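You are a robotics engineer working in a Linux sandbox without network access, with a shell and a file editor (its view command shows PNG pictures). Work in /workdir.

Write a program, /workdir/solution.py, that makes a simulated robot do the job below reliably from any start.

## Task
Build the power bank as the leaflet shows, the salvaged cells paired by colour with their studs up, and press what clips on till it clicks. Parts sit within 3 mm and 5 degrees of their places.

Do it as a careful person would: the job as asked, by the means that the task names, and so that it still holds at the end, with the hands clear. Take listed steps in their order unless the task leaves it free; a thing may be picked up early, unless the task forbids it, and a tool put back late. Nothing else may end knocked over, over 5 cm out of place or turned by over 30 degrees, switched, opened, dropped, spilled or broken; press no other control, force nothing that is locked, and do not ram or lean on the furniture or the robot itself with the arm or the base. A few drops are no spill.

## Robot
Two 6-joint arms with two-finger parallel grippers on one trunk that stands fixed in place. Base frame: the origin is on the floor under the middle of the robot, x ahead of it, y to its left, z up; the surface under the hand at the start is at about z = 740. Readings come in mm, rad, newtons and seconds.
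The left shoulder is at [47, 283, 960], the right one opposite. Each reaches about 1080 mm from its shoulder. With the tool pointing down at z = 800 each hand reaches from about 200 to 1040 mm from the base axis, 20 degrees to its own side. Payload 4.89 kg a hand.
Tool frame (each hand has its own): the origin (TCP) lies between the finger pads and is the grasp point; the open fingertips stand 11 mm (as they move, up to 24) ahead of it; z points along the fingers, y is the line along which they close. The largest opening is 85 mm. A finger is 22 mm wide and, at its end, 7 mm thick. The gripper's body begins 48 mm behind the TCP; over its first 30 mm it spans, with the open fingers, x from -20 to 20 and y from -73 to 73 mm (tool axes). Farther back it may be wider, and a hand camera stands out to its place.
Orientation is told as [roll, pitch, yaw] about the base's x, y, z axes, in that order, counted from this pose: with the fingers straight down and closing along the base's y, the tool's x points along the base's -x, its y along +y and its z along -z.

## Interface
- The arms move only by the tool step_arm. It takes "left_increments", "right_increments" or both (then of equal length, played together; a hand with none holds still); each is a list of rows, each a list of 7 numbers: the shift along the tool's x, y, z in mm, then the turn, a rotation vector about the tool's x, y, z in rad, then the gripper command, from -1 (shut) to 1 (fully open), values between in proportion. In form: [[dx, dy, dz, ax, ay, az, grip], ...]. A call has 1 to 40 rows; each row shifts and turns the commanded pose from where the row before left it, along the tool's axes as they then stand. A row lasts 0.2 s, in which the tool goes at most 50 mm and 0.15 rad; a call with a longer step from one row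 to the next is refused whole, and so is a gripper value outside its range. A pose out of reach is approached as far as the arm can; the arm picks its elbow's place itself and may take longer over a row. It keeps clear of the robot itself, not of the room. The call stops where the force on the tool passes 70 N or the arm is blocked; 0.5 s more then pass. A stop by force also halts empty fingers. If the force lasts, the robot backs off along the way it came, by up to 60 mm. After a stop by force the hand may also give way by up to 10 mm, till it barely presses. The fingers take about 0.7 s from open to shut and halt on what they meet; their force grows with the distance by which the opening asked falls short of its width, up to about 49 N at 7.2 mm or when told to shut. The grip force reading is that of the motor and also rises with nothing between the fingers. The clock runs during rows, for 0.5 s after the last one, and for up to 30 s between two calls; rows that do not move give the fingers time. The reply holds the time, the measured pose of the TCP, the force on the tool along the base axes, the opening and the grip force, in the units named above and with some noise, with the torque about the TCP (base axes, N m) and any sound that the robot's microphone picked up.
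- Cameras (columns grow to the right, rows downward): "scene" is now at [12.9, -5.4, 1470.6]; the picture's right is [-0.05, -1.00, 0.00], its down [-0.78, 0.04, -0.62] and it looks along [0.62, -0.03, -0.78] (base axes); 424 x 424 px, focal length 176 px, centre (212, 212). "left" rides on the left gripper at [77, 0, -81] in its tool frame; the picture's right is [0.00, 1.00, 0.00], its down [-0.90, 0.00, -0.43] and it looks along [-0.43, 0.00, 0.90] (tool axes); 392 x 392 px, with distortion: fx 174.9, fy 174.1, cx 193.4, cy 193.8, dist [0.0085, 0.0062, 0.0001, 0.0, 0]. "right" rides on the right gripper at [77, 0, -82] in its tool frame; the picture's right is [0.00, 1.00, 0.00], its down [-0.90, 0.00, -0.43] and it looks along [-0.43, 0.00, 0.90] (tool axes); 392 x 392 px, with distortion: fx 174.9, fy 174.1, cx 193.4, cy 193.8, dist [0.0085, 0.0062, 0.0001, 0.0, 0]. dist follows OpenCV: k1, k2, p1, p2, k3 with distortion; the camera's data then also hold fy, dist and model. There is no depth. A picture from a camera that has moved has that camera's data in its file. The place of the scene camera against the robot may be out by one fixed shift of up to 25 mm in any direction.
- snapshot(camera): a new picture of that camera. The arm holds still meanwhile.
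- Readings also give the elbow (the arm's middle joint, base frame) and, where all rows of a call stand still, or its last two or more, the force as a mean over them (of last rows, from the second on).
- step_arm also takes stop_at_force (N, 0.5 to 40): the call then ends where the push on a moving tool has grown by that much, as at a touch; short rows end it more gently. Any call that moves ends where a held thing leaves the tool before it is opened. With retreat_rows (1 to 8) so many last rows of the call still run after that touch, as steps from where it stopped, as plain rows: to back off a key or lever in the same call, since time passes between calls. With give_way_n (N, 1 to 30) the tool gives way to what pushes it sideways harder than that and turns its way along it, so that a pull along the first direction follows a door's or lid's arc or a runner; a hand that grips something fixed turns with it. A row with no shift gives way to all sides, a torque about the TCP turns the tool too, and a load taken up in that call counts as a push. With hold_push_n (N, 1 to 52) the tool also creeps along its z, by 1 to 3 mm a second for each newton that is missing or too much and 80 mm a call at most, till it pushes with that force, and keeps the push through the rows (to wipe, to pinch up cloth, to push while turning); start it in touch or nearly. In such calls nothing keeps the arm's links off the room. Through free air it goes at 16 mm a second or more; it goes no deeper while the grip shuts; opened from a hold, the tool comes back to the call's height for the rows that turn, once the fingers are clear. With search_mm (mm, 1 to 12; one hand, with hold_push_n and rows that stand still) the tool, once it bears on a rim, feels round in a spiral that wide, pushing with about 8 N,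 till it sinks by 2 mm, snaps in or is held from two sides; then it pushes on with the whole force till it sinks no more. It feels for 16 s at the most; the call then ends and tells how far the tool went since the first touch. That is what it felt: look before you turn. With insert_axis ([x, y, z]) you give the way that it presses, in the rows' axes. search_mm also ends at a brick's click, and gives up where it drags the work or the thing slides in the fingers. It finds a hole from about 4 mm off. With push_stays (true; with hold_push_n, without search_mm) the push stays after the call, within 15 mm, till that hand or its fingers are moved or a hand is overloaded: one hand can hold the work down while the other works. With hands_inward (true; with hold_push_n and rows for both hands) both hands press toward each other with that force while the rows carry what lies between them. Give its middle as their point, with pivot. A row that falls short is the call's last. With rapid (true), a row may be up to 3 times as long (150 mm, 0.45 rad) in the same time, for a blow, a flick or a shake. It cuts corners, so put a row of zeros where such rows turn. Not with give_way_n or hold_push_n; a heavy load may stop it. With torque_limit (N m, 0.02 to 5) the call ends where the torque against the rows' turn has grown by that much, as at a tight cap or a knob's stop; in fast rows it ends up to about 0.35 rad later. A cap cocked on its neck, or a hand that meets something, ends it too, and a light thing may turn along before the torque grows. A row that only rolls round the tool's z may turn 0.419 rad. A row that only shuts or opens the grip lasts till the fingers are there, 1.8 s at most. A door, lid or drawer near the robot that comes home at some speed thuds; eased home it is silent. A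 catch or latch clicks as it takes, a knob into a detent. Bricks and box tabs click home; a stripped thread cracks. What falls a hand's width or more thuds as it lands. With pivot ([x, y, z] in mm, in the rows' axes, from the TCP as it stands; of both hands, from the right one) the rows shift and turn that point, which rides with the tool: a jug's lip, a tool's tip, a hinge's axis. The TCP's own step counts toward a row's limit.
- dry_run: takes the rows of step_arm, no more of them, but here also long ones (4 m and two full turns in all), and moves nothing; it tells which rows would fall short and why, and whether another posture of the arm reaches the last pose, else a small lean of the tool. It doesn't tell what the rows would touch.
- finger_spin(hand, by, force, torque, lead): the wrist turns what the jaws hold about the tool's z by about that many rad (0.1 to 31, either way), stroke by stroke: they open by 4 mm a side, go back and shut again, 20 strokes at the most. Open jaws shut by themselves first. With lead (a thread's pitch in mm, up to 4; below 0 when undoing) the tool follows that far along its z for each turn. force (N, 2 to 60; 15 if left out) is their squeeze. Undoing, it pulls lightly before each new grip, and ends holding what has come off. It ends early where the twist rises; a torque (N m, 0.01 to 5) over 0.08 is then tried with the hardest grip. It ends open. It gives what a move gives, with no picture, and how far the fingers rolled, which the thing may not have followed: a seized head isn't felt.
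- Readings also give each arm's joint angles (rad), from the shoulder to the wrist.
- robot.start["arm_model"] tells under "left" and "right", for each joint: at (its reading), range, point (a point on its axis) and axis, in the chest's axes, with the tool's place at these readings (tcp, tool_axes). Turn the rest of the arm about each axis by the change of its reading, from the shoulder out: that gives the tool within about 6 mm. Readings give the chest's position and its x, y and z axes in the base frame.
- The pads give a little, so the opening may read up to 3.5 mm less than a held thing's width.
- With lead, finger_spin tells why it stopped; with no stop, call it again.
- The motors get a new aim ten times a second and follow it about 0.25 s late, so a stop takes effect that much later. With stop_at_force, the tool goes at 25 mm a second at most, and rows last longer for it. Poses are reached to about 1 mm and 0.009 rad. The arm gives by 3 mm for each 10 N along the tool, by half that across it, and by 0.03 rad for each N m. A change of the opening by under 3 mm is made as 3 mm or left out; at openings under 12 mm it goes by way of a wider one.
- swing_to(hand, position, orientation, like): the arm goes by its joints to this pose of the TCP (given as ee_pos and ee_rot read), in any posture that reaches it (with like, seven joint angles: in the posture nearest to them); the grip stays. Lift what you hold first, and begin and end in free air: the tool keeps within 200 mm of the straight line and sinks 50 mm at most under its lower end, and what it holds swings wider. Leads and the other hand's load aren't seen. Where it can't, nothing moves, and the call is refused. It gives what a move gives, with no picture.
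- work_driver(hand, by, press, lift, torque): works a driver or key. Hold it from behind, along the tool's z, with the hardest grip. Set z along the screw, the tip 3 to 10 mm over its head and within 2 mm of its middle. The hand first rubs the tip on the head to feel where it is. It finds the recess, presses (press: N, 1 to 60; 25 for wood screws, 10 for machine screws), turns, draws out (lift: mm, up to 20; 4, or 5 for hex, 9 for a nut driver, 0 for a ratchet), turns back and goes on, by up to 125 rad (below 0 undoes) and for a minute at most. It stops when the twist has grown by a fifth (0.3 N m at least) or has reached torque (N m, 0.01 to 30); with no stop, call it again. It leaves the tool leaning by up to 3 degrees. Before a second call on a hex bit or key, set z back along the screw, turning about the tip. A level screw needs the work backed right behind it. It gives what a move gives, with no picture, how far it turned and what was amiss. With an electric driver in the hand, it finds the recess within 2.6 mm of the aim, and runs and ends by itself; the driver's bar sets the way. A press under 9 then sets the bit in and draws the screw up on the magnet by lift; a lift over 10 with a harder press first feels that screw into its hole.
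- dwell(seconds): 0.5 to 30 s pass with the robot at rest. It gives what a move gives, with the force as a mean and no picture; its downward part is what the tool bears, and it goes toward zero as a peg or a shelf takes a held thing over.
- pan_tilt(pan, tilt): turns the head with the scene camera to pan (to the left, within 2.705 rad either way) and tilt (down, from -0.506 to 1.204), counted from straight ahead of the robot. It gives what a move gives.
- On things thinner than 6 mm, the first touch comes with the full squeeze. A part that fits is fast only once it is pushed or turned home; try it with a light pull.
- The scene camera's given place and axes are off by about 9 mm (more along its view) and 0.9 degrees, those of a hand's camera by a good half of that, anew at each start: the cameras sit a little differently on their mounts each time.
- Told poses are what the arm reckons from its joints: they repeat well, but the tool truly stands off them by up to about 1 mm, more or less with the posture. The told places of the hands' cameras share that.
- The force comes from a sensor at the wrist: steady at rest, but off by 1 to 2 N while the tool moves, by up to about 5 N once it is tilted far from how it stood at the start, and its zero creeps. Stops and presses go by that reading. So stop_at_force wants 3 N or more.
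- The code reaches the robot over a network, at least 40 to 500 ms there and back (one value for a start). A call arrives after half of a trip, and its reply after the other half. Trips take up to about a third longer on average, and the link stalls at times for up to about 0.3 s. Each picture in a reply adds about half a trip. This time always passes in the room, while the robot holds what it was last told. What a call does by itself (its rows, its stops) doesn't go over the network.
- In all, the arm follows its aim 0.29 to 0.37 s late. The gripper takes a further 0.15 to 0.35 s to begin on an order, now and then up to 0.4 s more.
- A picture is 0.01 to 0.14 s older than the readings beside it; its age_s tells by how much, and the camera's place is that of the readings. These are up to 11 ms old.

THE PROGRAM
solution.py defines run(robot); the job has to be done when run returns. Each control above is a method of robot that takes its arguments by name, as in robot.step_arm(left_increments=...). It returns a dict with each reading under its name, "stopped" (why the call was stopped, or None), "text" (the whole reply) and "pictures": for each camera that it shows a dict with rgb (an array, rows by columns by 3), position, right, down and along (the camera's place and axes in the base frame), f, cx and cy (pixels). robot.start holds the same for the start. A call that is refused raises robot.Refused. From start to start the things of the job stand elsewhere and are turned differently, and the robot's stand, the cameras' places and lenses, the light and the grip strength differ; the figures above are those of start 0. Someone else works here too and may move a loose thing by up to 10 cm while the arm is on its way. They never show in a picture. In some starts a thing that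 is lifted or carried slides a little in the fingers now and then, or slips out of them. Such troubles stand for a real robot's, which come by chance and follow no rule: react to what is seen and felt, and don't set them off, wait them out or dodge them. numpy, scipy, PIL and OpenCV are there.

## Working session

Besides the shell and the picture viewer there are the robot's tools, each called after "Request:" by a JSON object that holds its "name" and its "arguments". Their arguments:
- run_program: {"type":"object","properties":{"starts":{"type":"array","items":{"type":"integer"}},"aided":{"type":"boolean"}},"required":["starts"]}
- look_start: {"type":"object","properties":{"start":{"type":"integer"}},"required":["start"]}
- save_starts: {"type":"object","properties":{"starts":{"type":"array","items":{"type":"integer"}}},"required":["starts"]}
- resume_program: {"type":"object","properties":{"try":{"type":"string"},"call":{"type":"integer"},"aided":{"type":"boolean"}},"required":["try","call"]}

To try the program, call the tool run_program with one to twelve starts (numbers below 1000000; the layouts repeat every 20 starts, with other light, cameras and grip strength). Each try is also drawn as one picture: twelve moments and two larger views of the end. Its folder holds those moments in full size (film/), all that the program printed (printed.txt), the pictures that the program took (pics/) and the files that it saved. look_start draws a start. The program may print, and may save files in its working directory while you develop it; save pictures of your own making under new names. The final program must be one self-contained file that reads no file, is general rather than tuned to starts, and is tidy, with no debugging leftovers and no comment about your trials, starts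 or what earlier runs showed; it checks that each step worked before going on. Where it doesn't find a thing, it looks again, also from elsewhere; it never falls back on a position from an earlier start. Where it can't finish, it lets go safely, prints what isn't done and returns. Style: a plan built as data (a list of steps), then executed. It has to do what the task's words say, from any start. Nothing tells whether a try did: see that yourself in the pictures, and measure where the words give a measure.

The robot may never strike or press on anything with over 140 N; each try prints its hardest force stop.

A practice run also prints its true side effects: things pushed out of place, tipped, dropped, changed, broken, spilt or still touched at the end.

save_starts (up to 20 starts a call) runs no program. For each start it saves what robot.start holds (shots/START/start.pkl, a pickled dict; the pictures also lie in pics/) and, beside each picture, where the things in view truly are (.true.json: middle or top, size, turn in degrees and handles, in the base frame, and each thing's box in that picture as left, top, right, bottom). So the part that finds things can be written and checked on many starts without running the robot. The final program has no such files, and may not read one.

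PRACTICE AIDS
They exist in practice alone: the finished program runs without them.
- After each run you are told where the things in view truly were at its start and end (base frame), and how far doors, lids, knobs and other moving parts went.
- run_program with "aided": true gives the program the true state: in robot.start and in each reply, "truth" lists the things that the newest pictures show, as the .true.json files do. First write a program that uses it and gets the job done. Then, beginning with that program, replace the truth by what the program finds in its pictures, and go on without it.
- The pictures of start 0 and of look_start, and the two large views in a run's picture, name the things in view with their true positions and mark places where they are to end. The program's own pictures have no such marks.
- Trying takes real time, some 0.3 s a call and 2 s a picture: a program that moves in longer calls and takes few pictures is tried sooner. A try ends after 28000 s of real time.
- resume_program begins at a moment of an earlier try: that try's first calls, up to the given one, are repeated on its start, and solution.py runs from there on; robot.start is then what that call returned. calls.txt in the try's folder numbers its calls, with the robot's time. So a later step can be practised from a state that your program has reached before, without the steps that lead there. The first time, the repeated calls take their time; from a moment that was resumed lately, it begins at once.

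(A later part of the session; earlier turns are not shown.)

```bash
cd /workdir && ls -la . src dev && wc -l src/*
```

```text
.:
total 72
drwxr-xr-x  9 agent agent  4096 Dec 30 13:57 .
drwxr-xr-x 22 root  root   4096 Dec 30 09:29 ..
drwxr-xr-x  2 agent agent  4096 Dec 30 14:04 dev
-rwxr-xr-x  1 agent agent   259 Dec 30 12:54 lg
-rw-r--r--  1 agent agent   796 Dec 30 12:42 mont.py
drwxr-xr-x  2 agent agent  4096 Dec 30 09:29 pics
drwxr-xr-x 22 agent agent  4096 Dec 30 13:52 runs
drwxr-xr-x 22 agent agent  4096 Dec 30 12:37 shots
-rw-r--r--  1 agent agent 14902 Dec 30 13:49 solution.py
drwxr-xr-x  2 agent agent  4096 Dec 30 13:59 src
drwxr-xr-x  3 agent agent  4096 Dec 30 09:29 start0
-rw-r--r--  1 agent agent   245 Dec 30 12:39 up.py
drwxr-xr-x  2 agent agent  4096 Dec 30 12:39 v

dev:
total 108
drwxr-xr-x 2 agent agent 4096 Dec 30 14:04 .
drwxr-xr-x 9 agent agent 4096 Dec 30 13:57 ..
-rw-r--r-- 1 agent agent  457 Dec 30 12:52 M0.pkl
-rw-r--r-- 1 agent agent 1253 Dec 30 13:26 e1.py
-rw-r--r-- 1 agent agent  849 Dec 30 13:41 e2.py
-rw-r--r-- 1 agent agent 2318 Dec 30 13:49 e3.py
-rw-r--r-- 1 agent agent 4498 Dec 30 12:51 geo.py
-rw-r--r-- 1 agent agent 2171 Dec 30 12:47 lib0.py
-rw-r--r-- 1 agent agent 2553 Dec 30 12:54 lib1.py
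-rw-r--r-- 1 agent agent 1826 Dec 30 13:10 lib2.py
-rw-r--r-- 1 agent agent 1000 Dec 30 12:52 m1.py
-rw-r--r-- 1 agent agent 2975 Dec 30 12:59 m2.py
-rw-r--r-- 1 agent agent 1079 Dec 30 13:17 m3.py
-rw-r--r-- 1 agent agent 1423 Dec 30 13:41 m4.py
-rw-r--r-- 1 agent agent  700 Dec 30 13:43 m5.py
-rw-r--r-- 1 agent agent 1349 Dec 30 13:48 m6.py
-rw-r--r-- 1 agent agent  308 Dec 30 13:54 m7.py
-rw-r--r-- 1 agent agent  850 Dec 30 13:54 m8.py
-rw-r--r-- 1 agent agent  946 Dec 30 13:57 m9.py
-rw-r--r-- 1 agent agent 3780 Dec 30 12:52 meas.py
-rw-r--r-- 1 agent agent 3707 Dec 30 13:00 measlib.py
-rw-r--r-- 1 agent agent 1084 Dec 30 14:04 t1.py
-rw-r--r-- 1 agent agent 2145 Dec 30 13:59 t2.py
-rw-r--r-- 1 agent agent 1231 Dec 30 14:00 t3.py
-rw-r--r-- 1 agent agent 1074 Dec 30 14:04 t4.py
-rw-r--r-- 1 agent agent 2746 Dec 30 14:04 tl.py

src:
total 48
drwxr-xr-x 2 agent agent  4096 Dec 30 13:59 .
drwxr-xr-x 9 agent agent  4096 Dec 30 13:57 ..
-rw-r--r-- 1 agent agent  6979 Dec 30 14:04 1_geometry.py
-rw-r--r-- 1 agent agent  5385 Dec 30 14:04 2_parts.py
-rw-r--r-- 1 agent agent 17022 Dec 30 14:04 3_vision.py
-rw-r--r-- 1 agent agent  1281 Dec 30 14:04 4_arm.py
  186 src/1_geometry.py
  105 src/2_parts.py
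  328 src/3_vision.py
   25 src/4_arm.py
  644 total
```

```bash
cd /workdir && cat src/1_geometry.py src/2_parts.py
```

```text
"""Builds the power bank that the leaflet shows.

The job is the list PLAN. Every part is found with the hand cameras by matching a solid model of it,
turned upright between the two hands where it lies on its side, pressed into its place and checked.
Lengths are in mm and poses are 4 x 4 matrices.
"""
from dataclasses import dataclass, field
from functools import lru_cache
from itertools import product

import cv2
import numpy as np
from scipy.spatial import ConvexHull
from scipy.spatial.transform import Rotation

# ---------------------------------------------------------------------------------------- geometry

DEG = np.pi / 180
X, Y, Z = np.eye(3)


def unit(v):
    v = np.asarray(v, float)
    return v / np.maximum(np.linalg.norm(v, axis=-1, keepdims=True), 1e-9)


def rot(vector):
    return cv2.Rodrigues(np.asarray(vector, float))[0]


def rotvec(matrix):
    return Rotation.from_matrix(matrix[:3, :3]).as_rotvec()


def pose(position=(0, 0, 0), rotation=np.eye(3)):
    T = np.eye(4)
    T[:3, :3], T[:3, 3] = rotation, position
    return T


def shift(x=0., y=0., z=0.):
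    return pose((x, y, z))


def turn(axis, degrees):
    return pose(rotation=rot(np.asarray(axis) * degrees * DEG))


def inv(T):
    return pose(-T[:3, :3].T @ T[:3, 3], T[:3, :3].T)


def apply(T, points):
    return np.asarray(points, float) @ T[:3, :3].T + T[:3, 3]


def angle(a, b):
    """The angle between two directions, in degrees."""
    return np.arccos(np.clip(unit(a) @ unit(b), -1, 1)) / DEG


def grid(*axes):
    return np.stack(np.meshgrid(*axes, indexing='ij'), -1).reshape(-1, len(axes)).astype(float)


def box(x, y, z):
    """The corners of a box, from its three spans."""
    return grid(x, y, z)


def slab(length, width, z, radius=0., at=(0, 0)):
    """The corners of a box about an upright axis, with rounded upright edges."""
    arcs = [(a * (length / 2 - radius + radius * np.cos(t)), b * (width / 2 - radius + radius * np.sin(t)))
            for a, b, t in product((1, -1), (1, -1), np.linspace(0, np.pi / 2, 4 if radius else 1))]
    return np.array([(at[0] + x, at[1] + y, height) for x, y in arcs for height in z])


def lathe(*rings, at=(0, 0)):
    """The corners of a round body, from its rings (radius, height)."""
    return np.array([(at[0] + r * np.cos(t), at[1] + r * np.sin(t), z)
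                     for r, z in rings for t in np.arange(20) * np.pi / 10])


def drum(radius, z, at=(0, 0)):
    return lathe((radius, z[0]), (radius, z[1]), at=at)


class Solid:
    """A convex body of one paint. A mark is only seen, it is in nothing's way."""

    def __init__(self, corners, paint='black', mark=False):
        self.corners, self.paint, self.mark = corners, paint, mark
        hull = ConvexHull(corners)
        planes = np.unique(hull.equations.round(5), axis=0)
        self.normals, self.offsets = planes[:, :3], planes[:, 3]
        self.centre = corners.mean(0)
        self.radius = np.linalg.norm(corners - self.centre, axis=1).max()
        self.edges = [(*corners[np.delete(hull.simplices[f], k)], *hull.equations[[f, g], :3])
                      for f, others in enumerate(hull.neighbors) for k, g in enumerate(others)
                      if f < g and hull.equations[f, :3] @ hull.equations[g, :3] < .9999]

    def distance(self, points):
        """How far points lie outside at least; below zero within."""
        return (points @ self.normals.T + self.offsets).max(-1)

    def entry(self, eye, rays):
        """How far each ray goes from the eye till it enters; infinite where it misses."""
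        depth = np.full(len(rays), np.inf)
        middle = self.centre - eye
        near = np.flatnonzero(middle @ middle - (rays @ middle) ** 2 < self.radius ** 2)
        slope = rays[near] @ self.normals.T + 1e-12
        reach = -(self.normals @ eye + self.offsets) / slope
        enter = np.where(slope < 0, reach, 0).max(1)
        hit = (enter > 0) & (enter < np.where(slope > 0, reach, np.inf).min(1))
        depth[near[hit]] = enter[hit]
        return depth


class Model:
    """A rigid thing made of solids, with points strung along its edges."""

    def __init__(self, *solids, spacing=1.5):
        self.solids = solids
        self.bodies = [s for s in solids if not s.mark]
        self.paints = np.array([s.paint for s in solids] + [''])
        self.paint = max(self.bodies, key=lambda s: s.radius).paint
        self.corners = np.vstack([s.corners for s in self.bodies])
        self.low, self.high = self.corners.min(0), self.corners.max(0)
        self.centre = (self.low + self.high) / 2
        self.radius = np.linalg.norm(self.corners - self.centre, axis=1).max()
        rows = []
        for solid in solids:
            for a, b, n1, n2 in solid.edges:
                length = np.linalg.norm(b - a)
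                count = max(1, round(length / spacing))
                share = (np.arange(count)[:, None] + .5) / count
                traits = np.r_[(b - a) / length, n1, n2, length / count, solid.mark]
                rows.append(np.c_[a + share * (b - a), np.tile(traits, (count, 1))])
        rows = np.vstack(rows)
        self.points, self.tangents, self.faces = rows[:, :3], rows[:, 3:6], rows[:, 6:12].reshape(-1, 2, 3)
        self.lengths = rows[:, 12]
        self.skin = np.r_[self.corners, self.points[rows[:, 13] == 0]]

    def cast(self, eye, rays):
        """The depth and the index of the solid that each ray meets first (-1 for none)."""
        depths = np.array([s.entry(eye, rays) for s in self.solids])
        depth = depths.min(0)
        return depth, np.where(np.isfinite(depth), depths.argmin(0), -1)

    def distance(self, points, within):
        """The least distance of the points from the model, where it is less than `within`."""
        least = within
        points = points[((points > self.low - within) & (points < self.high + within)).all(1)]
        if len(points):
            least = min(least, *(s.distance(points).min() for s in self.bodies))
        return least


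@dataclass(eq=False)
class Body:
    """A model at a pose."""
    model: Model
    pose: np.ndarray

    @property
    def centre(self):
        return apply(self.pose, self.model.centre)

    @property
    def top(self):
        return apply(self.pose, self.model.corners)[:, 2].max()

    @property
    def bottom(self):
        return apply(self.pose, self.model.corners)[:, 2].min()

    def cast(self, eye, rays):
        return self.model.cast(apply(inv(self.pose), eye), rays @ self.pose[:3, :3])

    def gap(self, other, within=15.):
        """The clearance between two bodies, up to `within`; below zero where they overlap."""
        if np.linalg.norm(self.centre - other.centre) > self.model.radius + other.model.radius + within:
            return within
        into = inv(other.pose) @ self.pose
        return min(other.model.distance(apply(into, self.model.skin), within),
                   self.model.distance(apply(inv(into), other.model.skin), within))


# ------------------------------------------------------------------------------------------- parts
# A part's origin is the middle of its underside and its axes are those of the base once it is fitted:
# x toward the ports, y toward the handle, z up.

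TABLE_Z, MAT_Z = 740., 746.

# Ranges of brightness, of red against green and of blue against green: logarithms, the work board being 0.
PAINTS = {
    'mat': ((-.45, .2), (-.02, .04), (-.05, .03)),
    'table': ((-.3, .08), (-.09, -.05), (.11, .18)),
    'white': ((.15, .9), (-.08, -.02), (.07, .14)),
    'grey': ((-.6, .9), (-.1, -.03), (.08, .2)),
    'black': ((-3, -.55), (-.12, .02), (-.02, .19)),
    'pit': ((-3, .9), (-.12, .02), (.02, .19)),
    'screen': ((-.7, .2), (-.19, -.1), (-.03, .06)),
    'red': ((-1.4, .2), (.42, 1.1), (-.1, .12)),
    'pink': ((-.9, .15), (.18, .47), (.15, .33)),
    'orange': ((-1.5, .2), (.33, .62), (-.85, -.24)),
    'green': ((-1.3, 0), (-.9, -.25), (-.5, -.15)),
    'blue': ((-1.1, 0), (-.48, -.17), (.3, .62)),
    'circuit': ((-1.2, .3), (-.45, -.08), (.17, .55)),
}
SHADES = {'pit': 0, 'black': 1, 'grey': 2.5, 'white': 3}    # from dark to light; any other paint is 2


def mark(corners, paint):
    return Solid(corners, paint, mark=True)


def corner_guides(length, width, at, z):
    """The four dark angles that mark a socket on the cover."""
    return [mark(box(at[0] + a * (length / 2 + np.array(x)), at[1] + b * (width / 2 + np.array(y)), z), 'black')
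            for a, b in product((1, -1), (1, -1)) for x, y in (((-3.5, 2), (.3, 2)), ((.3, 2), (-3.5, 2)))]


def round_guide(radius, at, z):
    return [mark(drum(radius + 2.7, z, at), 'black'), mark(drum(radius + .5, (z[0], z[1] + .05), at), 'orange')]


def cell_model(paint):
    return Model(Solid(drum(9, (0, 64.4)), paint), mark(drum(7.6, (64, 64.5)), 'white'),
                 mark(drum(3.6, (64, 65)), 'grey'))


WELLS = {paint: [(x, 13.5), (x, -13.5)] for paint, x in (('green', -44), ('pink', -17), ('blue', 10))}
SOCKETS = {'display': (-34, -13), 'button': (6, -13), 'lens': (40, -13), 'handle': (0, 17)}

BASE = Model(Solid(slab(126, 58, (0, 16.5), 3)), Solid(slab(121, 52, (16, 22), 2)),
             *[mark(drum(9.6, (21, 22.05), at), 'pit') for pair in WELLS.values() for at in pair],
             mark(slab(11.4, 31, (21, 22.05), at=(44, 0)), 'pit'), spacing=2)
BOARD = Model(Solid(slab(10, 30, (0, 13)), 'white'), Solid(slab(2, 44, (12, 56)), 'circuit'),
              Solid(slab(12, 36, (55, 64)), 'white'),
              *[Solid(box((0, 13), (y - 6.5, y + 6.5), (38, 44)), 'grey') for y in (10, -10)])
PLATE = Model(Solid(slab(77, 50, (0, 8.3), 1), 'white'), Solid(box((27.7, 38.3), (-7, 7), (8, 11)), 'red'),
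              *[mark(slab(67, 8, (8, 8.35), at=(1.2, y)), 'grey') for y in (13.4, -13.4)])
FUSE = Model(Solid(slab(35, 12, (0, 8)), 'red'), mark(slab(14, 5, (7, 8.05)), 'white'), spacing=1)
COVER = Model(Solid(slab(125.5, 57.8, (0, 70.4), 3), 'orange'),
              *corner_guides(34, 18, SOCKETS['display'], (70, 72.4)),
              *corner_guides(96, 12, SOCKETS['handle'], (70, 72.4)),
              *round_guide(7, SOCKETS['button'], (70, 72.4)), *round_guide(10, SOCKETS['lens'], (70, 72.4)),
              *[mark(box((62, 62.8), (y - 7, y + 7), (34, 41)), 'black') for y in (9.5, -9.5)], spacing=2)
DISPLAY = Model(Solid(slab(34, 18, (0, 9))), mark(slab(29, 13, (8, 9.05)), 'screen'),
                *[mark(box((x - 2, x + 2), (-5, top), (8, 9.1)), 'black')
                  for x, top in ((-9.6, -2), (-3.2, .5), (3.2, 2.8), (9.6, 5))], spacing=1)
BUTTON = Model(Solid(drum(7, (0, 10.3)), 'green'), spacing=1)
LENS = Model(Solid(lathe((10, 0), (10, 10), (7.5, 12.7), (3, 14)), 'white'), spacing=1)
HANDLE = Model(Solid(box((-48, 48), (-6, 6), (14, 22))),
               *[Solid(slab(12, 12, (0, 21), at=(x, 0))) for x in (42, -42)])


# What stands fixed about the base's first place, in the axes of the robot.
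MAT = Model(Solid(box((-150, 370), (-340, 340), (-6, 0)), 'mat'), spacing=20)
NESTS = [Model(Solid(drum(13, (0, 9), at), 'mat'), spacing=3)
         for at in ((30, 160), (30, 215), (-30, 160), (-30, 270), (-90, 160), (-90, 215))]
NESTS += [Model(Solid(slab(7, 20, (0, 7), at=(x, -150)), 'mat'), spacing=3) for x in (-106, -74)]
LEAFLET = Model(Solid(np.array([(x, y, z) for x, z in ((173, 0), (365, 265), (420, 0)) for y in (-212, 212)]),
                      'paper'), spacing=10)
OTHER_WORK = Model(Solid(box((-110, 400), (-800, -385), (-6, 130)), 'other'), spacing=20)
TABLE = Model(Solid(box((100, 1200), (-900, 900), (TABLE_Z - 30, TABLE_Z)), 'table'), spacing=500)


@dataclass(eq=False)
class Kind:
    """What is known about a sort of part."""
    name: str
    model: Model
    rests: list         # the part's axes that may point up while it lies about
    spins: int          # how many turns about its z leave it the same


ROUND = 12
BASE_KIND = Kind('base', BASE, [Z], 1)
KINDS = {kind.name: kind for kind in [
    Kind('cover', COVER, [Y, -Y, Z, -Z, X, -X], 1),
    Kind('plate', PLATE, [Z, -Z], 1),
    *[Kind(paint + ' cell', cell_model(paint), [Z, X, -Z], ROUND) for paint in WELLS],
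    Kind('board', BOARD, [X, -X, Z], 1),
    Kind('handle', HANDLE, [Y, Z, -Z], 2),
    Kind('display', DISPLAY, [Z, -Z, Y, -Y], 1),
    Kind('fuse', FUSE, [Z, -Z, Y], 2),
    Kind('button', BUTTON, [Z, X], ROUND),
    Kind('lens', LENS, [Z, X], ROUND),
]}
```

```bash
cd /workdir && cat src/3_vision.py src/4_arm.py
```

```text
# ------------------------------------------------------------------------------------------ vision

class View:
    """One picture of a hand camera."""

    def __init__(self, picture, camera):
        self.camera = camera
        self.image = cv2.GaussianBlur(picture['rgb'].astype(np.float32), (0, 0), .5)
        u, _, v = np.linalg.svd(np.c_[picture['right'], picture['down'], picture['along']])
        self.told = pose(picture['position'], u @ v)
        self.focus = np.array([picture['f'], picture.get('fy', picture['f'])])
        self.middle = np.array([picture['cx'], picture['cy']])
        self.dist = picture.get('dist', np.zeros(5))
        self.hands = []

    @property
    def pose(self):
        return self.told @ self.camera.mount

    @property
    def eye(self):
        return self.pose[:3, 3]

    def pixel(self, points):
        """Where points, given in the camera's axes, lie in the picture."""
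        depth = np.maximum(points[..., 2], 1e-3)
        x, y = points[..., 0] / depth, points[..., 1] / depth
        k1, k2, p1, p2, k3 = self.dist
        r = np.minimum(x * x + y * y, 4)
        bent = [x * k + 2 * p1 * x * y + p2 * (r + 2 * x * x), y * k + p1 * (r + 2 * y * y) + 2 * p2 * x * y]
        return np.stack(bent, -1) * self.focus + self.middle

    def project(self, points):
        return self.pixel(apply(inv(self.pose), points))

    def shows(self, pixels):
        return ((pixels > 3) & (pixels < np.array(self.image.shape[1::-1]) - 4)).all(-1)

    def sample(self, pixels):
        return cv2.remap(self.image, pixels.astype(np.float32), None, cv2.INTER_CUBIC,
                         borderMode=cv2.BORDER_REPLICATE)

    def tones(self, pixels):
        """The colours at these pixels in the terms of PAINTS."""
        logs = np.log(np.maximum(self.sample(pixels) / self.camera.white, 0) + .08) - np.log(1.08)
        return np.stack([logs.mean(-1), logs[..., 0] - logs[..., 1], logs[..., 2] - logs[..., 1]], -1)

    def hidden(self, rays, reach, others, paints=()):
        """The rays on which a hand or another body comes within reach, or shows one of these paints."""
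        eye, hidden = self.eye, np.zeros(len(rays), bool)
        for body in self.hands + others:
            middle = body.centre - eye
            if (middle @ middle - (rays @ middle) ** 2).min(initial=np.inf) < body.model.radius ** 2:
                depth, index = body.cast(eye, rays)
                hidden |= (depth < reach) | np.isin(body.model.paints, paints)[index]
        return hidden

    def edges_of(self, body, others):
        """The model's edge points that should show, with tangents, lengths and the paints on either side."""
        model, eye = body.model, apply(inv(body.pose), self.eye)
        facing = (model.faces * (eye - model.points)[:, None]).sum(2) > 0
        sharp = model.faces.prod(1).sum(1) < .5
        keep = np.flatnonzero((facing.sum(1) == 1) | (facing.all(1) & sharp))
        points, tangents = model.points[keep], model.tangents[keep]
        rays, reach = unit(points - eye), np.linalg.norm(points - eye, axis=1)
        aside = unit(np.cross(rays, tangents))
        sides = np.stack([model.paints[model.cast(eye, unit(points + k * aside - eye))[1]] for k in (.3, -.3)], 1)
        seen = (sides[:, 0] != sides[:, 1]) & (model.cast(eye, rays)[0] > reach - .3)
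        for k in (1.5, -1.5):
            seen &= ~self.hidden(unit(points + k * aside - eye) @ body.pose[:3, :3].T, reach - 1, others)
        return points[seen], tangents[seen], model.lengths[keep][seen], sides[seen]

    def pattern(self, body, others):
        """How well the light and dark markings of the body show where they should, as a length of edge."""
        points, tangents, lengths, sides = self.edges_of(body, others)
        if not len(points):
            return 0.
        shades = np.vectorize(lambda paint: SHADES.get(paint, 2))(sides)
        rise = np.sign(shades[:, 0] - shades[:, 1]) * (sides != '').all(1)
        pixels = self.project(apply(body.pose, points))
        along = unit(self.project(apply(body.pose, points + .3 * tangents)) - pixels)
        across = np.c_[-along[:, 1], along[:, 0]]
        light = self.tones(np.stack([pixels + across, pixels - across]))[..., 0]
        shown = np.clip(rise * (light[0] - light[1]) / .15, -1, 1) - .3
        return (shown * lengths * np.abs(rise) * self.shows(pixels)).sum()

    def edges_near(self, pixels, along, reach):
        """For each pixel the normal, the way along it to the nearest colour edge, and that edge's strength."""
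        normals = np.c_[-along[:, 1], along[:, 0]]
        steps = np.arange(-reach - 1, reach + 1.01, .25)
        line = pixels[:, None] + steps[:, None] * normals[:, None]
        profile = sum(self.sample(line + k * along[:, None]) for k in (-.7, 0, .7)) / 3
        slope = np.linalg.norm(profile[:, 4:] - profile[:, :-4], axis=2)
        before, here, after, steps = slope[:, :-2], slope[:, 1:-1], slope[:, 2:], steps[3:-3]
        merit = here * ((here >= before) & (here > after)) * np.exp(-(steps / reach) ** 2)
        best = np.arange(len(pixels)), merit.argmax(1)
        bend = np.minimum(before[best] - 2 * here[best] + after[best], -1e-6)
        way = steps[best[1]] + .25 * np.clip(.5 * (before[best] - after[best]) / bend, -1, 1)
        return normals, way, np.where((merit[best] > 0) & self.shows(pixels), here[best], 0)


def nudge(x):
    """The pose made of three shifts (mm) and three turns (degrees)."""
    return pose(x[:3], rot(x[3:6] * DEG))


def fit_edges(body, views, others, spread, axes=np.eye(3), reaches=(3, 2, 1.5, 1.5), camera=None):
    """The body moved till its edges lie on those of the pictures.

    `spread` tells how far it may shift along and turn about `axes`. With a camera, the place of that
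    camera on its hand is fitted as well.
    """
    frame = pose(body.centre, axes)
    spread = np.r_[spread, [6, 6, 6, .7, .7, .7] if camera else []]
    x = np.r_[np.zeros(6), camera.mount[:3, 3], rotvec(camera.mount) / DEG] if camera else np.zeros(6)

    def placed(x):
        return frame @ nudge(x) @ inv(frame) @ body.pose

    def in_camera(x, view):
        return inv(view.told @ nudge(x[6:]) if camera else view.pose) @ placed(x)

    for round_, reach in enumerate(reaches):
        if round_ % 3 == 0:
            edges = [(view, *view.edges_of(Body(body.model, placed(x)), others)) for view in views]
        stiffness, pull = np.diag(spread ** -2.), -x / spread ** 2
        for view, points, tangents, lengths, sides in edges:
            if len(points) < 4:
                continue
            pixels = view.pixel(apply(in_camera(x, view), points))
            along = unit(view.pixel(apply(in_camera(x, view), points + .3 * tangents)) - pixels)
            normals, way, strength = view.edges_near(pixels, along, reach)
            slopes = np.array([((view.pixel(apply(in_camera(x + dx, view), points)) - pixels) * normals).sum(1)
                               for dx in np.eye(len(x)) * .01]) / .01
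            faint = np.isin(sides, ('pit', 'grey')).any(1) & (sides != '').all(1)
            weights = lengths * np.where(faint, .25, 1) * np.clip((strength - 3) / 12, 0, 1)
            weights /= 1 + (way / (.3 * reach)) ** 2
            stiffness += (slopes * weights) @ slopes.T
            pull += slopes @ (weights * way)
        x += np.linalg.solve(stiffness, pull)
        if camera:
            camera.mount = nudge(x[6:])
    return Body(body.model, placed(x))


def misfit(tones, paint):
    """How far colours lie outside the range of a paint."""
    low, high = np.array(PAINTS[paint]).T
    return ((np.maximum(np.maximum(low - tones, tones - high), 0) / [.1, .03, .03]) ** 2).sum(-1)


def votes(tones, paint, off_mat):
    """From -1 to 1: do the colours show this paint, rather than the ground or something else?"""
    ground = np.minimum(misfit(tones, 'mat'), np.where(off_mat, misfit(tones, 'table'), 6))
    own = misfit(tones, paint)
    if paint == 'white':
        own = np.minimum(own, misfit(tones, 'grey') + 2)
    return np.tanh((np.minimum(ground, 6) - own - .3) / 2)


class Patch:
    """What one view shows about a point, on an even grid of rays."""

    def __init__(self, view, model, centre, search, cell, ground, others):
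        self.eye, self.cell, self.centre = view.eye, cell, centre
        self.ahead = unit(centre - self.eye)
        across = unit(np.cross(self.ahead, view.pose[:3, 1]))
        self.axes = np.array([across, np.cross(self.ahead, across)])
        count = int((1.15 * model.radius + 1.5 * search) / cell) + 4
        self.size, steps = 2 * count + 1, np.arange(-count, count + 1) * cell
        points = centre + grid(steps, steps) @ self.axes
        self.rays, pixels = unit(points - self.eye), view.project(points)
        tones = view.tones(pixels.reshape(self.size, self.size, 2)).reshape(-1, 3)
        self.seen = view.shows(pixels) & ~view.hidden(self.rays, np.linalg.norm(centre - self.eye), others,
                                                      model.paints[:-1])
        rim = self.seen & (np.linalg.norm(points - centre, axis=1) > model.radius + 3) & (abs(tones[:, 0]) < .5)
        if rim.sum() > 20:
            tones[:, 0] -= np.median(tones[rim, 0])
        off_mat = ground.beyond(self.eye + self.rays * ((MAT_Z - self.eye[2]) / self.rays[:, 2:])) > -4
        known = {paint: votes(tones, paint, off_mat) * self.seen for paint in set(model.paints[:-1])}
        self.votes = np.array([known[paint] for paint in model.paints[:-1]])
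        self.spill = np.maximum(known[model.paint], 0)

    def score(self, body, shifts):
        """For each shift of the body: the area (mm2) that speaks for it, and the area of it that is in view."""
        index = body.cast(self.eye, self.rays)[1]
        inside = (index >= 0).astype(np.uint8).reshape(self.size, self.size)
        near, far = (cv2.dilate(inside, np.ones((k, k), np.uint8)) for k in (3, 7))
        cells, ring = np.flatnonzero(inside), np.flatnonzero(far - near)
        start = body.centre - self.eye
        drift = ((start + shifts) / ((start + shifts) @ self.ahead)[:, None] - start / (start @ self.ahead))
        steps = np.round(drift @ self.axes.T * np.linalg.norm(self.centre - self.eye) / self.cell).astype(int)
        steps = steps[:, :1] * self.size + steps[:, 1:]
        at, around = (cells + steps) % len(index), (ring + steps) % len(index)
        merit = self.votes[index[cells], at].sum(1) - self.spill[around].sum(1)
        return np.array([merit, self.seen[at].sum(1)]) * self.cell ** 2


class Ground:
    """The table with the work board on it."""

    def __init__(self, origin=None):
        self.origin = origin

    def beyond(self, points):
        """How far points lie outside the work board's outline; below zero within it."""
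        if self.origin is None:
            return np.zeros(np.shape(points)[:-1])
        local = (points - self.origin)[..., :2]
        return np.maximum(MAT.low[:2] - local, local - MAT.high[:2]).max(-1)

    def height(self, points):
        return np.where(self.beyond(points) <= 0, MAT_Z, TABLE_Z)

    def lay(self, model, rotation, spot):
        """The model lying level with its middle over the spot."""
        body = Body(model, pose(spot, rotation[:3, :3]) @ shift(*-model.centre))
        return Body(model, shift(z=self.height(spot) - body.bottom) @ body.pose)

    def rests(self, body):
        """The ways in which a level body can lie where it is: flat, or leaning on the work board's edge."""
        centre, model = body.centre, body.model
        ways = [shift(z=MAT_Z - body.bottom) @ body.pose] if self.beyond(centre) < 3 else []
        if self.beyond(apply(body.pose, model.corners)).max() > 0:
            outward = unit([self.beyond(centre + d) - self.beyond(centre - d) for d in (X, Y, Z)])
            for lean in range(45):
                T = pose(centre) @ turn(np.cross(Z, outward), lean) @ pose(-centre) @ body.pose
                skin = apply(T, model.skin)
                lift = TABLE_Z - skin[:, 2].min()
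                if (skin[:, 2] + lift > self.height(skin) - .4).all():
                    ways.append(shift(z=lift) @ T)
                    break
        return [Body(model, T) for T in ways] or [body]


def standing_on(up):
    """The turn that brings this axis of a part to point up."""
    return turn(np.cross(up, Z), 90) if up[2] == 0 else turn(X, 90 - 90 * up[2])


LEVEL = (10, 10, .4, .02, .02, 10)
LEANING = (10, 10, 1, 2, 2, 10)


def rate(kind, body, views, ground, others):
    """The area that speaks for the body, per view, and the share of it that does."""
    cell = max(.9, kind.model.radius / 30)
    merit, area = sum(Patch(view, kind.model, body.centre, 0, cell, ground, others).score(body, np.zeros((1, 3)))
                      for view in views)[:, 0]
    return merit / len(views), merit / (area + 30)


def guesses(kind, views, spot, search, ground, others, rests=None):
    """Rough poses of a part near the spot, with their merits and shares, the best first."""
    cell = max(1.3, kind.model.radius / 13)
    steps = np.arange(-(search // cell), search // cell + 1) * cell
    shifts, found, patches = grid(steps, steps, [0]), [], {}
    for up in rests or kind.rests:
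        period = 360 / kind.spins if up[2] else 360
        for yaw in np.arange(0, period, 15 if period > 30 else period):
            body = ground.lay(kind.model, turn(Z, yaw) @ standing_on(up), spot)
            level = round(body.centre[2] / 10)
            if level not in patches:
                patches[level] = [Patch(v, kind.model, body.centre, search, cell, ground, others) for v in views]
            merit, area = sum(patch.score(body, shifts) for patch in patches[level])
            k = merit.argmax()
            found.append((merit[k], merit[k] / (area[k] + 30), Body(kind.model, pose(shifts[k]) @ body.pose)))
    return sorted(found, key=lambda guess: -guess[0])


def apart(kind, a, b):
    """The distance and the angle between two poses of a part, its symmetry left aside."""
    relative = inv(a.pose) @ b.pose
    if kind.spins == ROUND:
        turned = angle(relative[:3, 2], Z)
    else:
        turned = min(np.linalg.norm(rotvec(relative @ turn(Z, 360 * k / kind.spins))) / DEG
                     for k in range(kind.spins))
    return np.linalg.norm(a.centre - b.centre), turned


def recognise(kind, views, spot, ground, others, search=12):
    """The fitted poses of a part near the spot that fit about as well as the best, the best first."""
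    rough, fitted = guesses(kind, views, spot, search, ground, others), []
    tried = []
    for merit, _, guess in rough:
        if merit < rough[0][0] - .2 * abs(rough[0][0]) or len(tried) == 8:
            break
        if any(apart(kind, guess, other)[1] < 50 for other in tried):
            continue
        tried.append(guess)
        guess = fit_edges(guess, views, others, (10, 10, 3, .02, .02, 10), reaches=(6, 4, 3))
        for body in ground.rests(guess):
            leans = min(abs(body.pose[2, :3])) > .01 or max(abs(body.pose[2, :3])) < .9995
            body = fit_edges(body, views, others, LEANING if leans else LEVEL)
            merit, share = rate(kind, body, views, ground, others)
            marks = np.mean([view.pattern(body, others) for view in views])
            fitted.append((merit, marks, share, body))
    return sorted(fitted, key=lambda f: -(f[0] + 2 * f[1]))


def likely_spots(kind, views, area, ground, others, count=4):
    """The spots within the area (spans of x and y) where the views show most of the part's paint."""
    xs, ys = (np.arange(low, high, 3.) for low, high in area)
    spots, found = grid(xs, ys, [0]), []
    size = np.sort(kind.model.high - kind.model.low)
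    for height in {round(np.abs(up) @ (kind.model.high - kind.model.low) / 20) * 10 + 2 for up in kind.rests}:
        spots[:, 2] = ground.height(spots) + height
        total, number = 0, 0
        for view in views:
            pixels, reach = view.project(spots), np.linalg.norm(spots - view.eye, axis=1)
            seen = view.shows(pixels)
            seen[seen] = ~view.hidden(unit(spots[seen] - view.eye), reach[seen], others, [kind.model.paint])
            tones = view.tones(pixels.reshape(len(xs), len(ys), 2)).reshape(-1, 3)
            total += seen * votes(tones, kind.model.paint, ground.beyond(spots) > -4)
            number += seen
        shown = ((total - .3) / (number + .3)).reshape(len(xs), len(ys))
        shown = cv2.GaussianBlur(shown, (0, 0), size[1] / 10) - cv2.GaussianBlur(shown, (0, 0), size[2] / 5)
        peaks = np.flatnonzero((shown == cv2.dilate(shown, np.ones((9, 9)))) & (shown > .08))
        found += [(shown.flat[k], spots[k].copy()) for k in peaks]
    best = []
    for _, spot in sorted(found, key=lambda f: -f[0]):
        if len(best) < count and all(np.linalg.norm((spot - other)[:2]) > 12 for other in best):
            best.append(spot)
    return best


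# -------------------------------------------------------------------------------------------- arms

DOWN = turn(Y, 180)     # the tool's axes with the fingers straight down


def tip(width):
    """How far the fingertips stand ahead of the TCP at this opening."""
    return np.sqrt(57 ** 2 - (width / 2 - 6) ** 2) - 32.9


@lru_cache(None)
def gripper(width):
    """The hand with its camera, in the tool's axes."""
    h, t = width / 2, tip(width)
    links = [(11, [(h, t), (h + 7, t), (h + 8, t - 38), (h, t - 38)]),
             (11, [(h + 6, t - 8), (h + 12.5, t - 17), (h + 14, t - 40), (h + 6, t - 40)]),
             (14, [(h + 2, t - 36), (h + 14, t - 36), (h + 31, t - 46), (h + 31, t - 57), (h + 2, t - 48)]),
             (20, [(h + 1, t - 39), (h + 12, t - 39), (h + 13, t - 50), (19, -80), (7, -80), (7, -72)]),
             (10, [(h + 20, t - 50), (h + 31, t - 50), (70, -75), (66, -96), (30, -96)])]
    fingers = [Solid(np.array([(x, side * y, z) for x in (-half, half) for y, z in outline]), 'hand')
               for half, outline in links for side in (1, -1)]
    palm = Solid(np.r_[lathe((43, -200), (43, -95)), box((-28, 28), (-30, 30), (-64,))], 'hand')
    return Model(*fingers, palm, Solid(box((40, 105), (-24, 24), (-122, -84)), 'hand'), spacing=4)
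```

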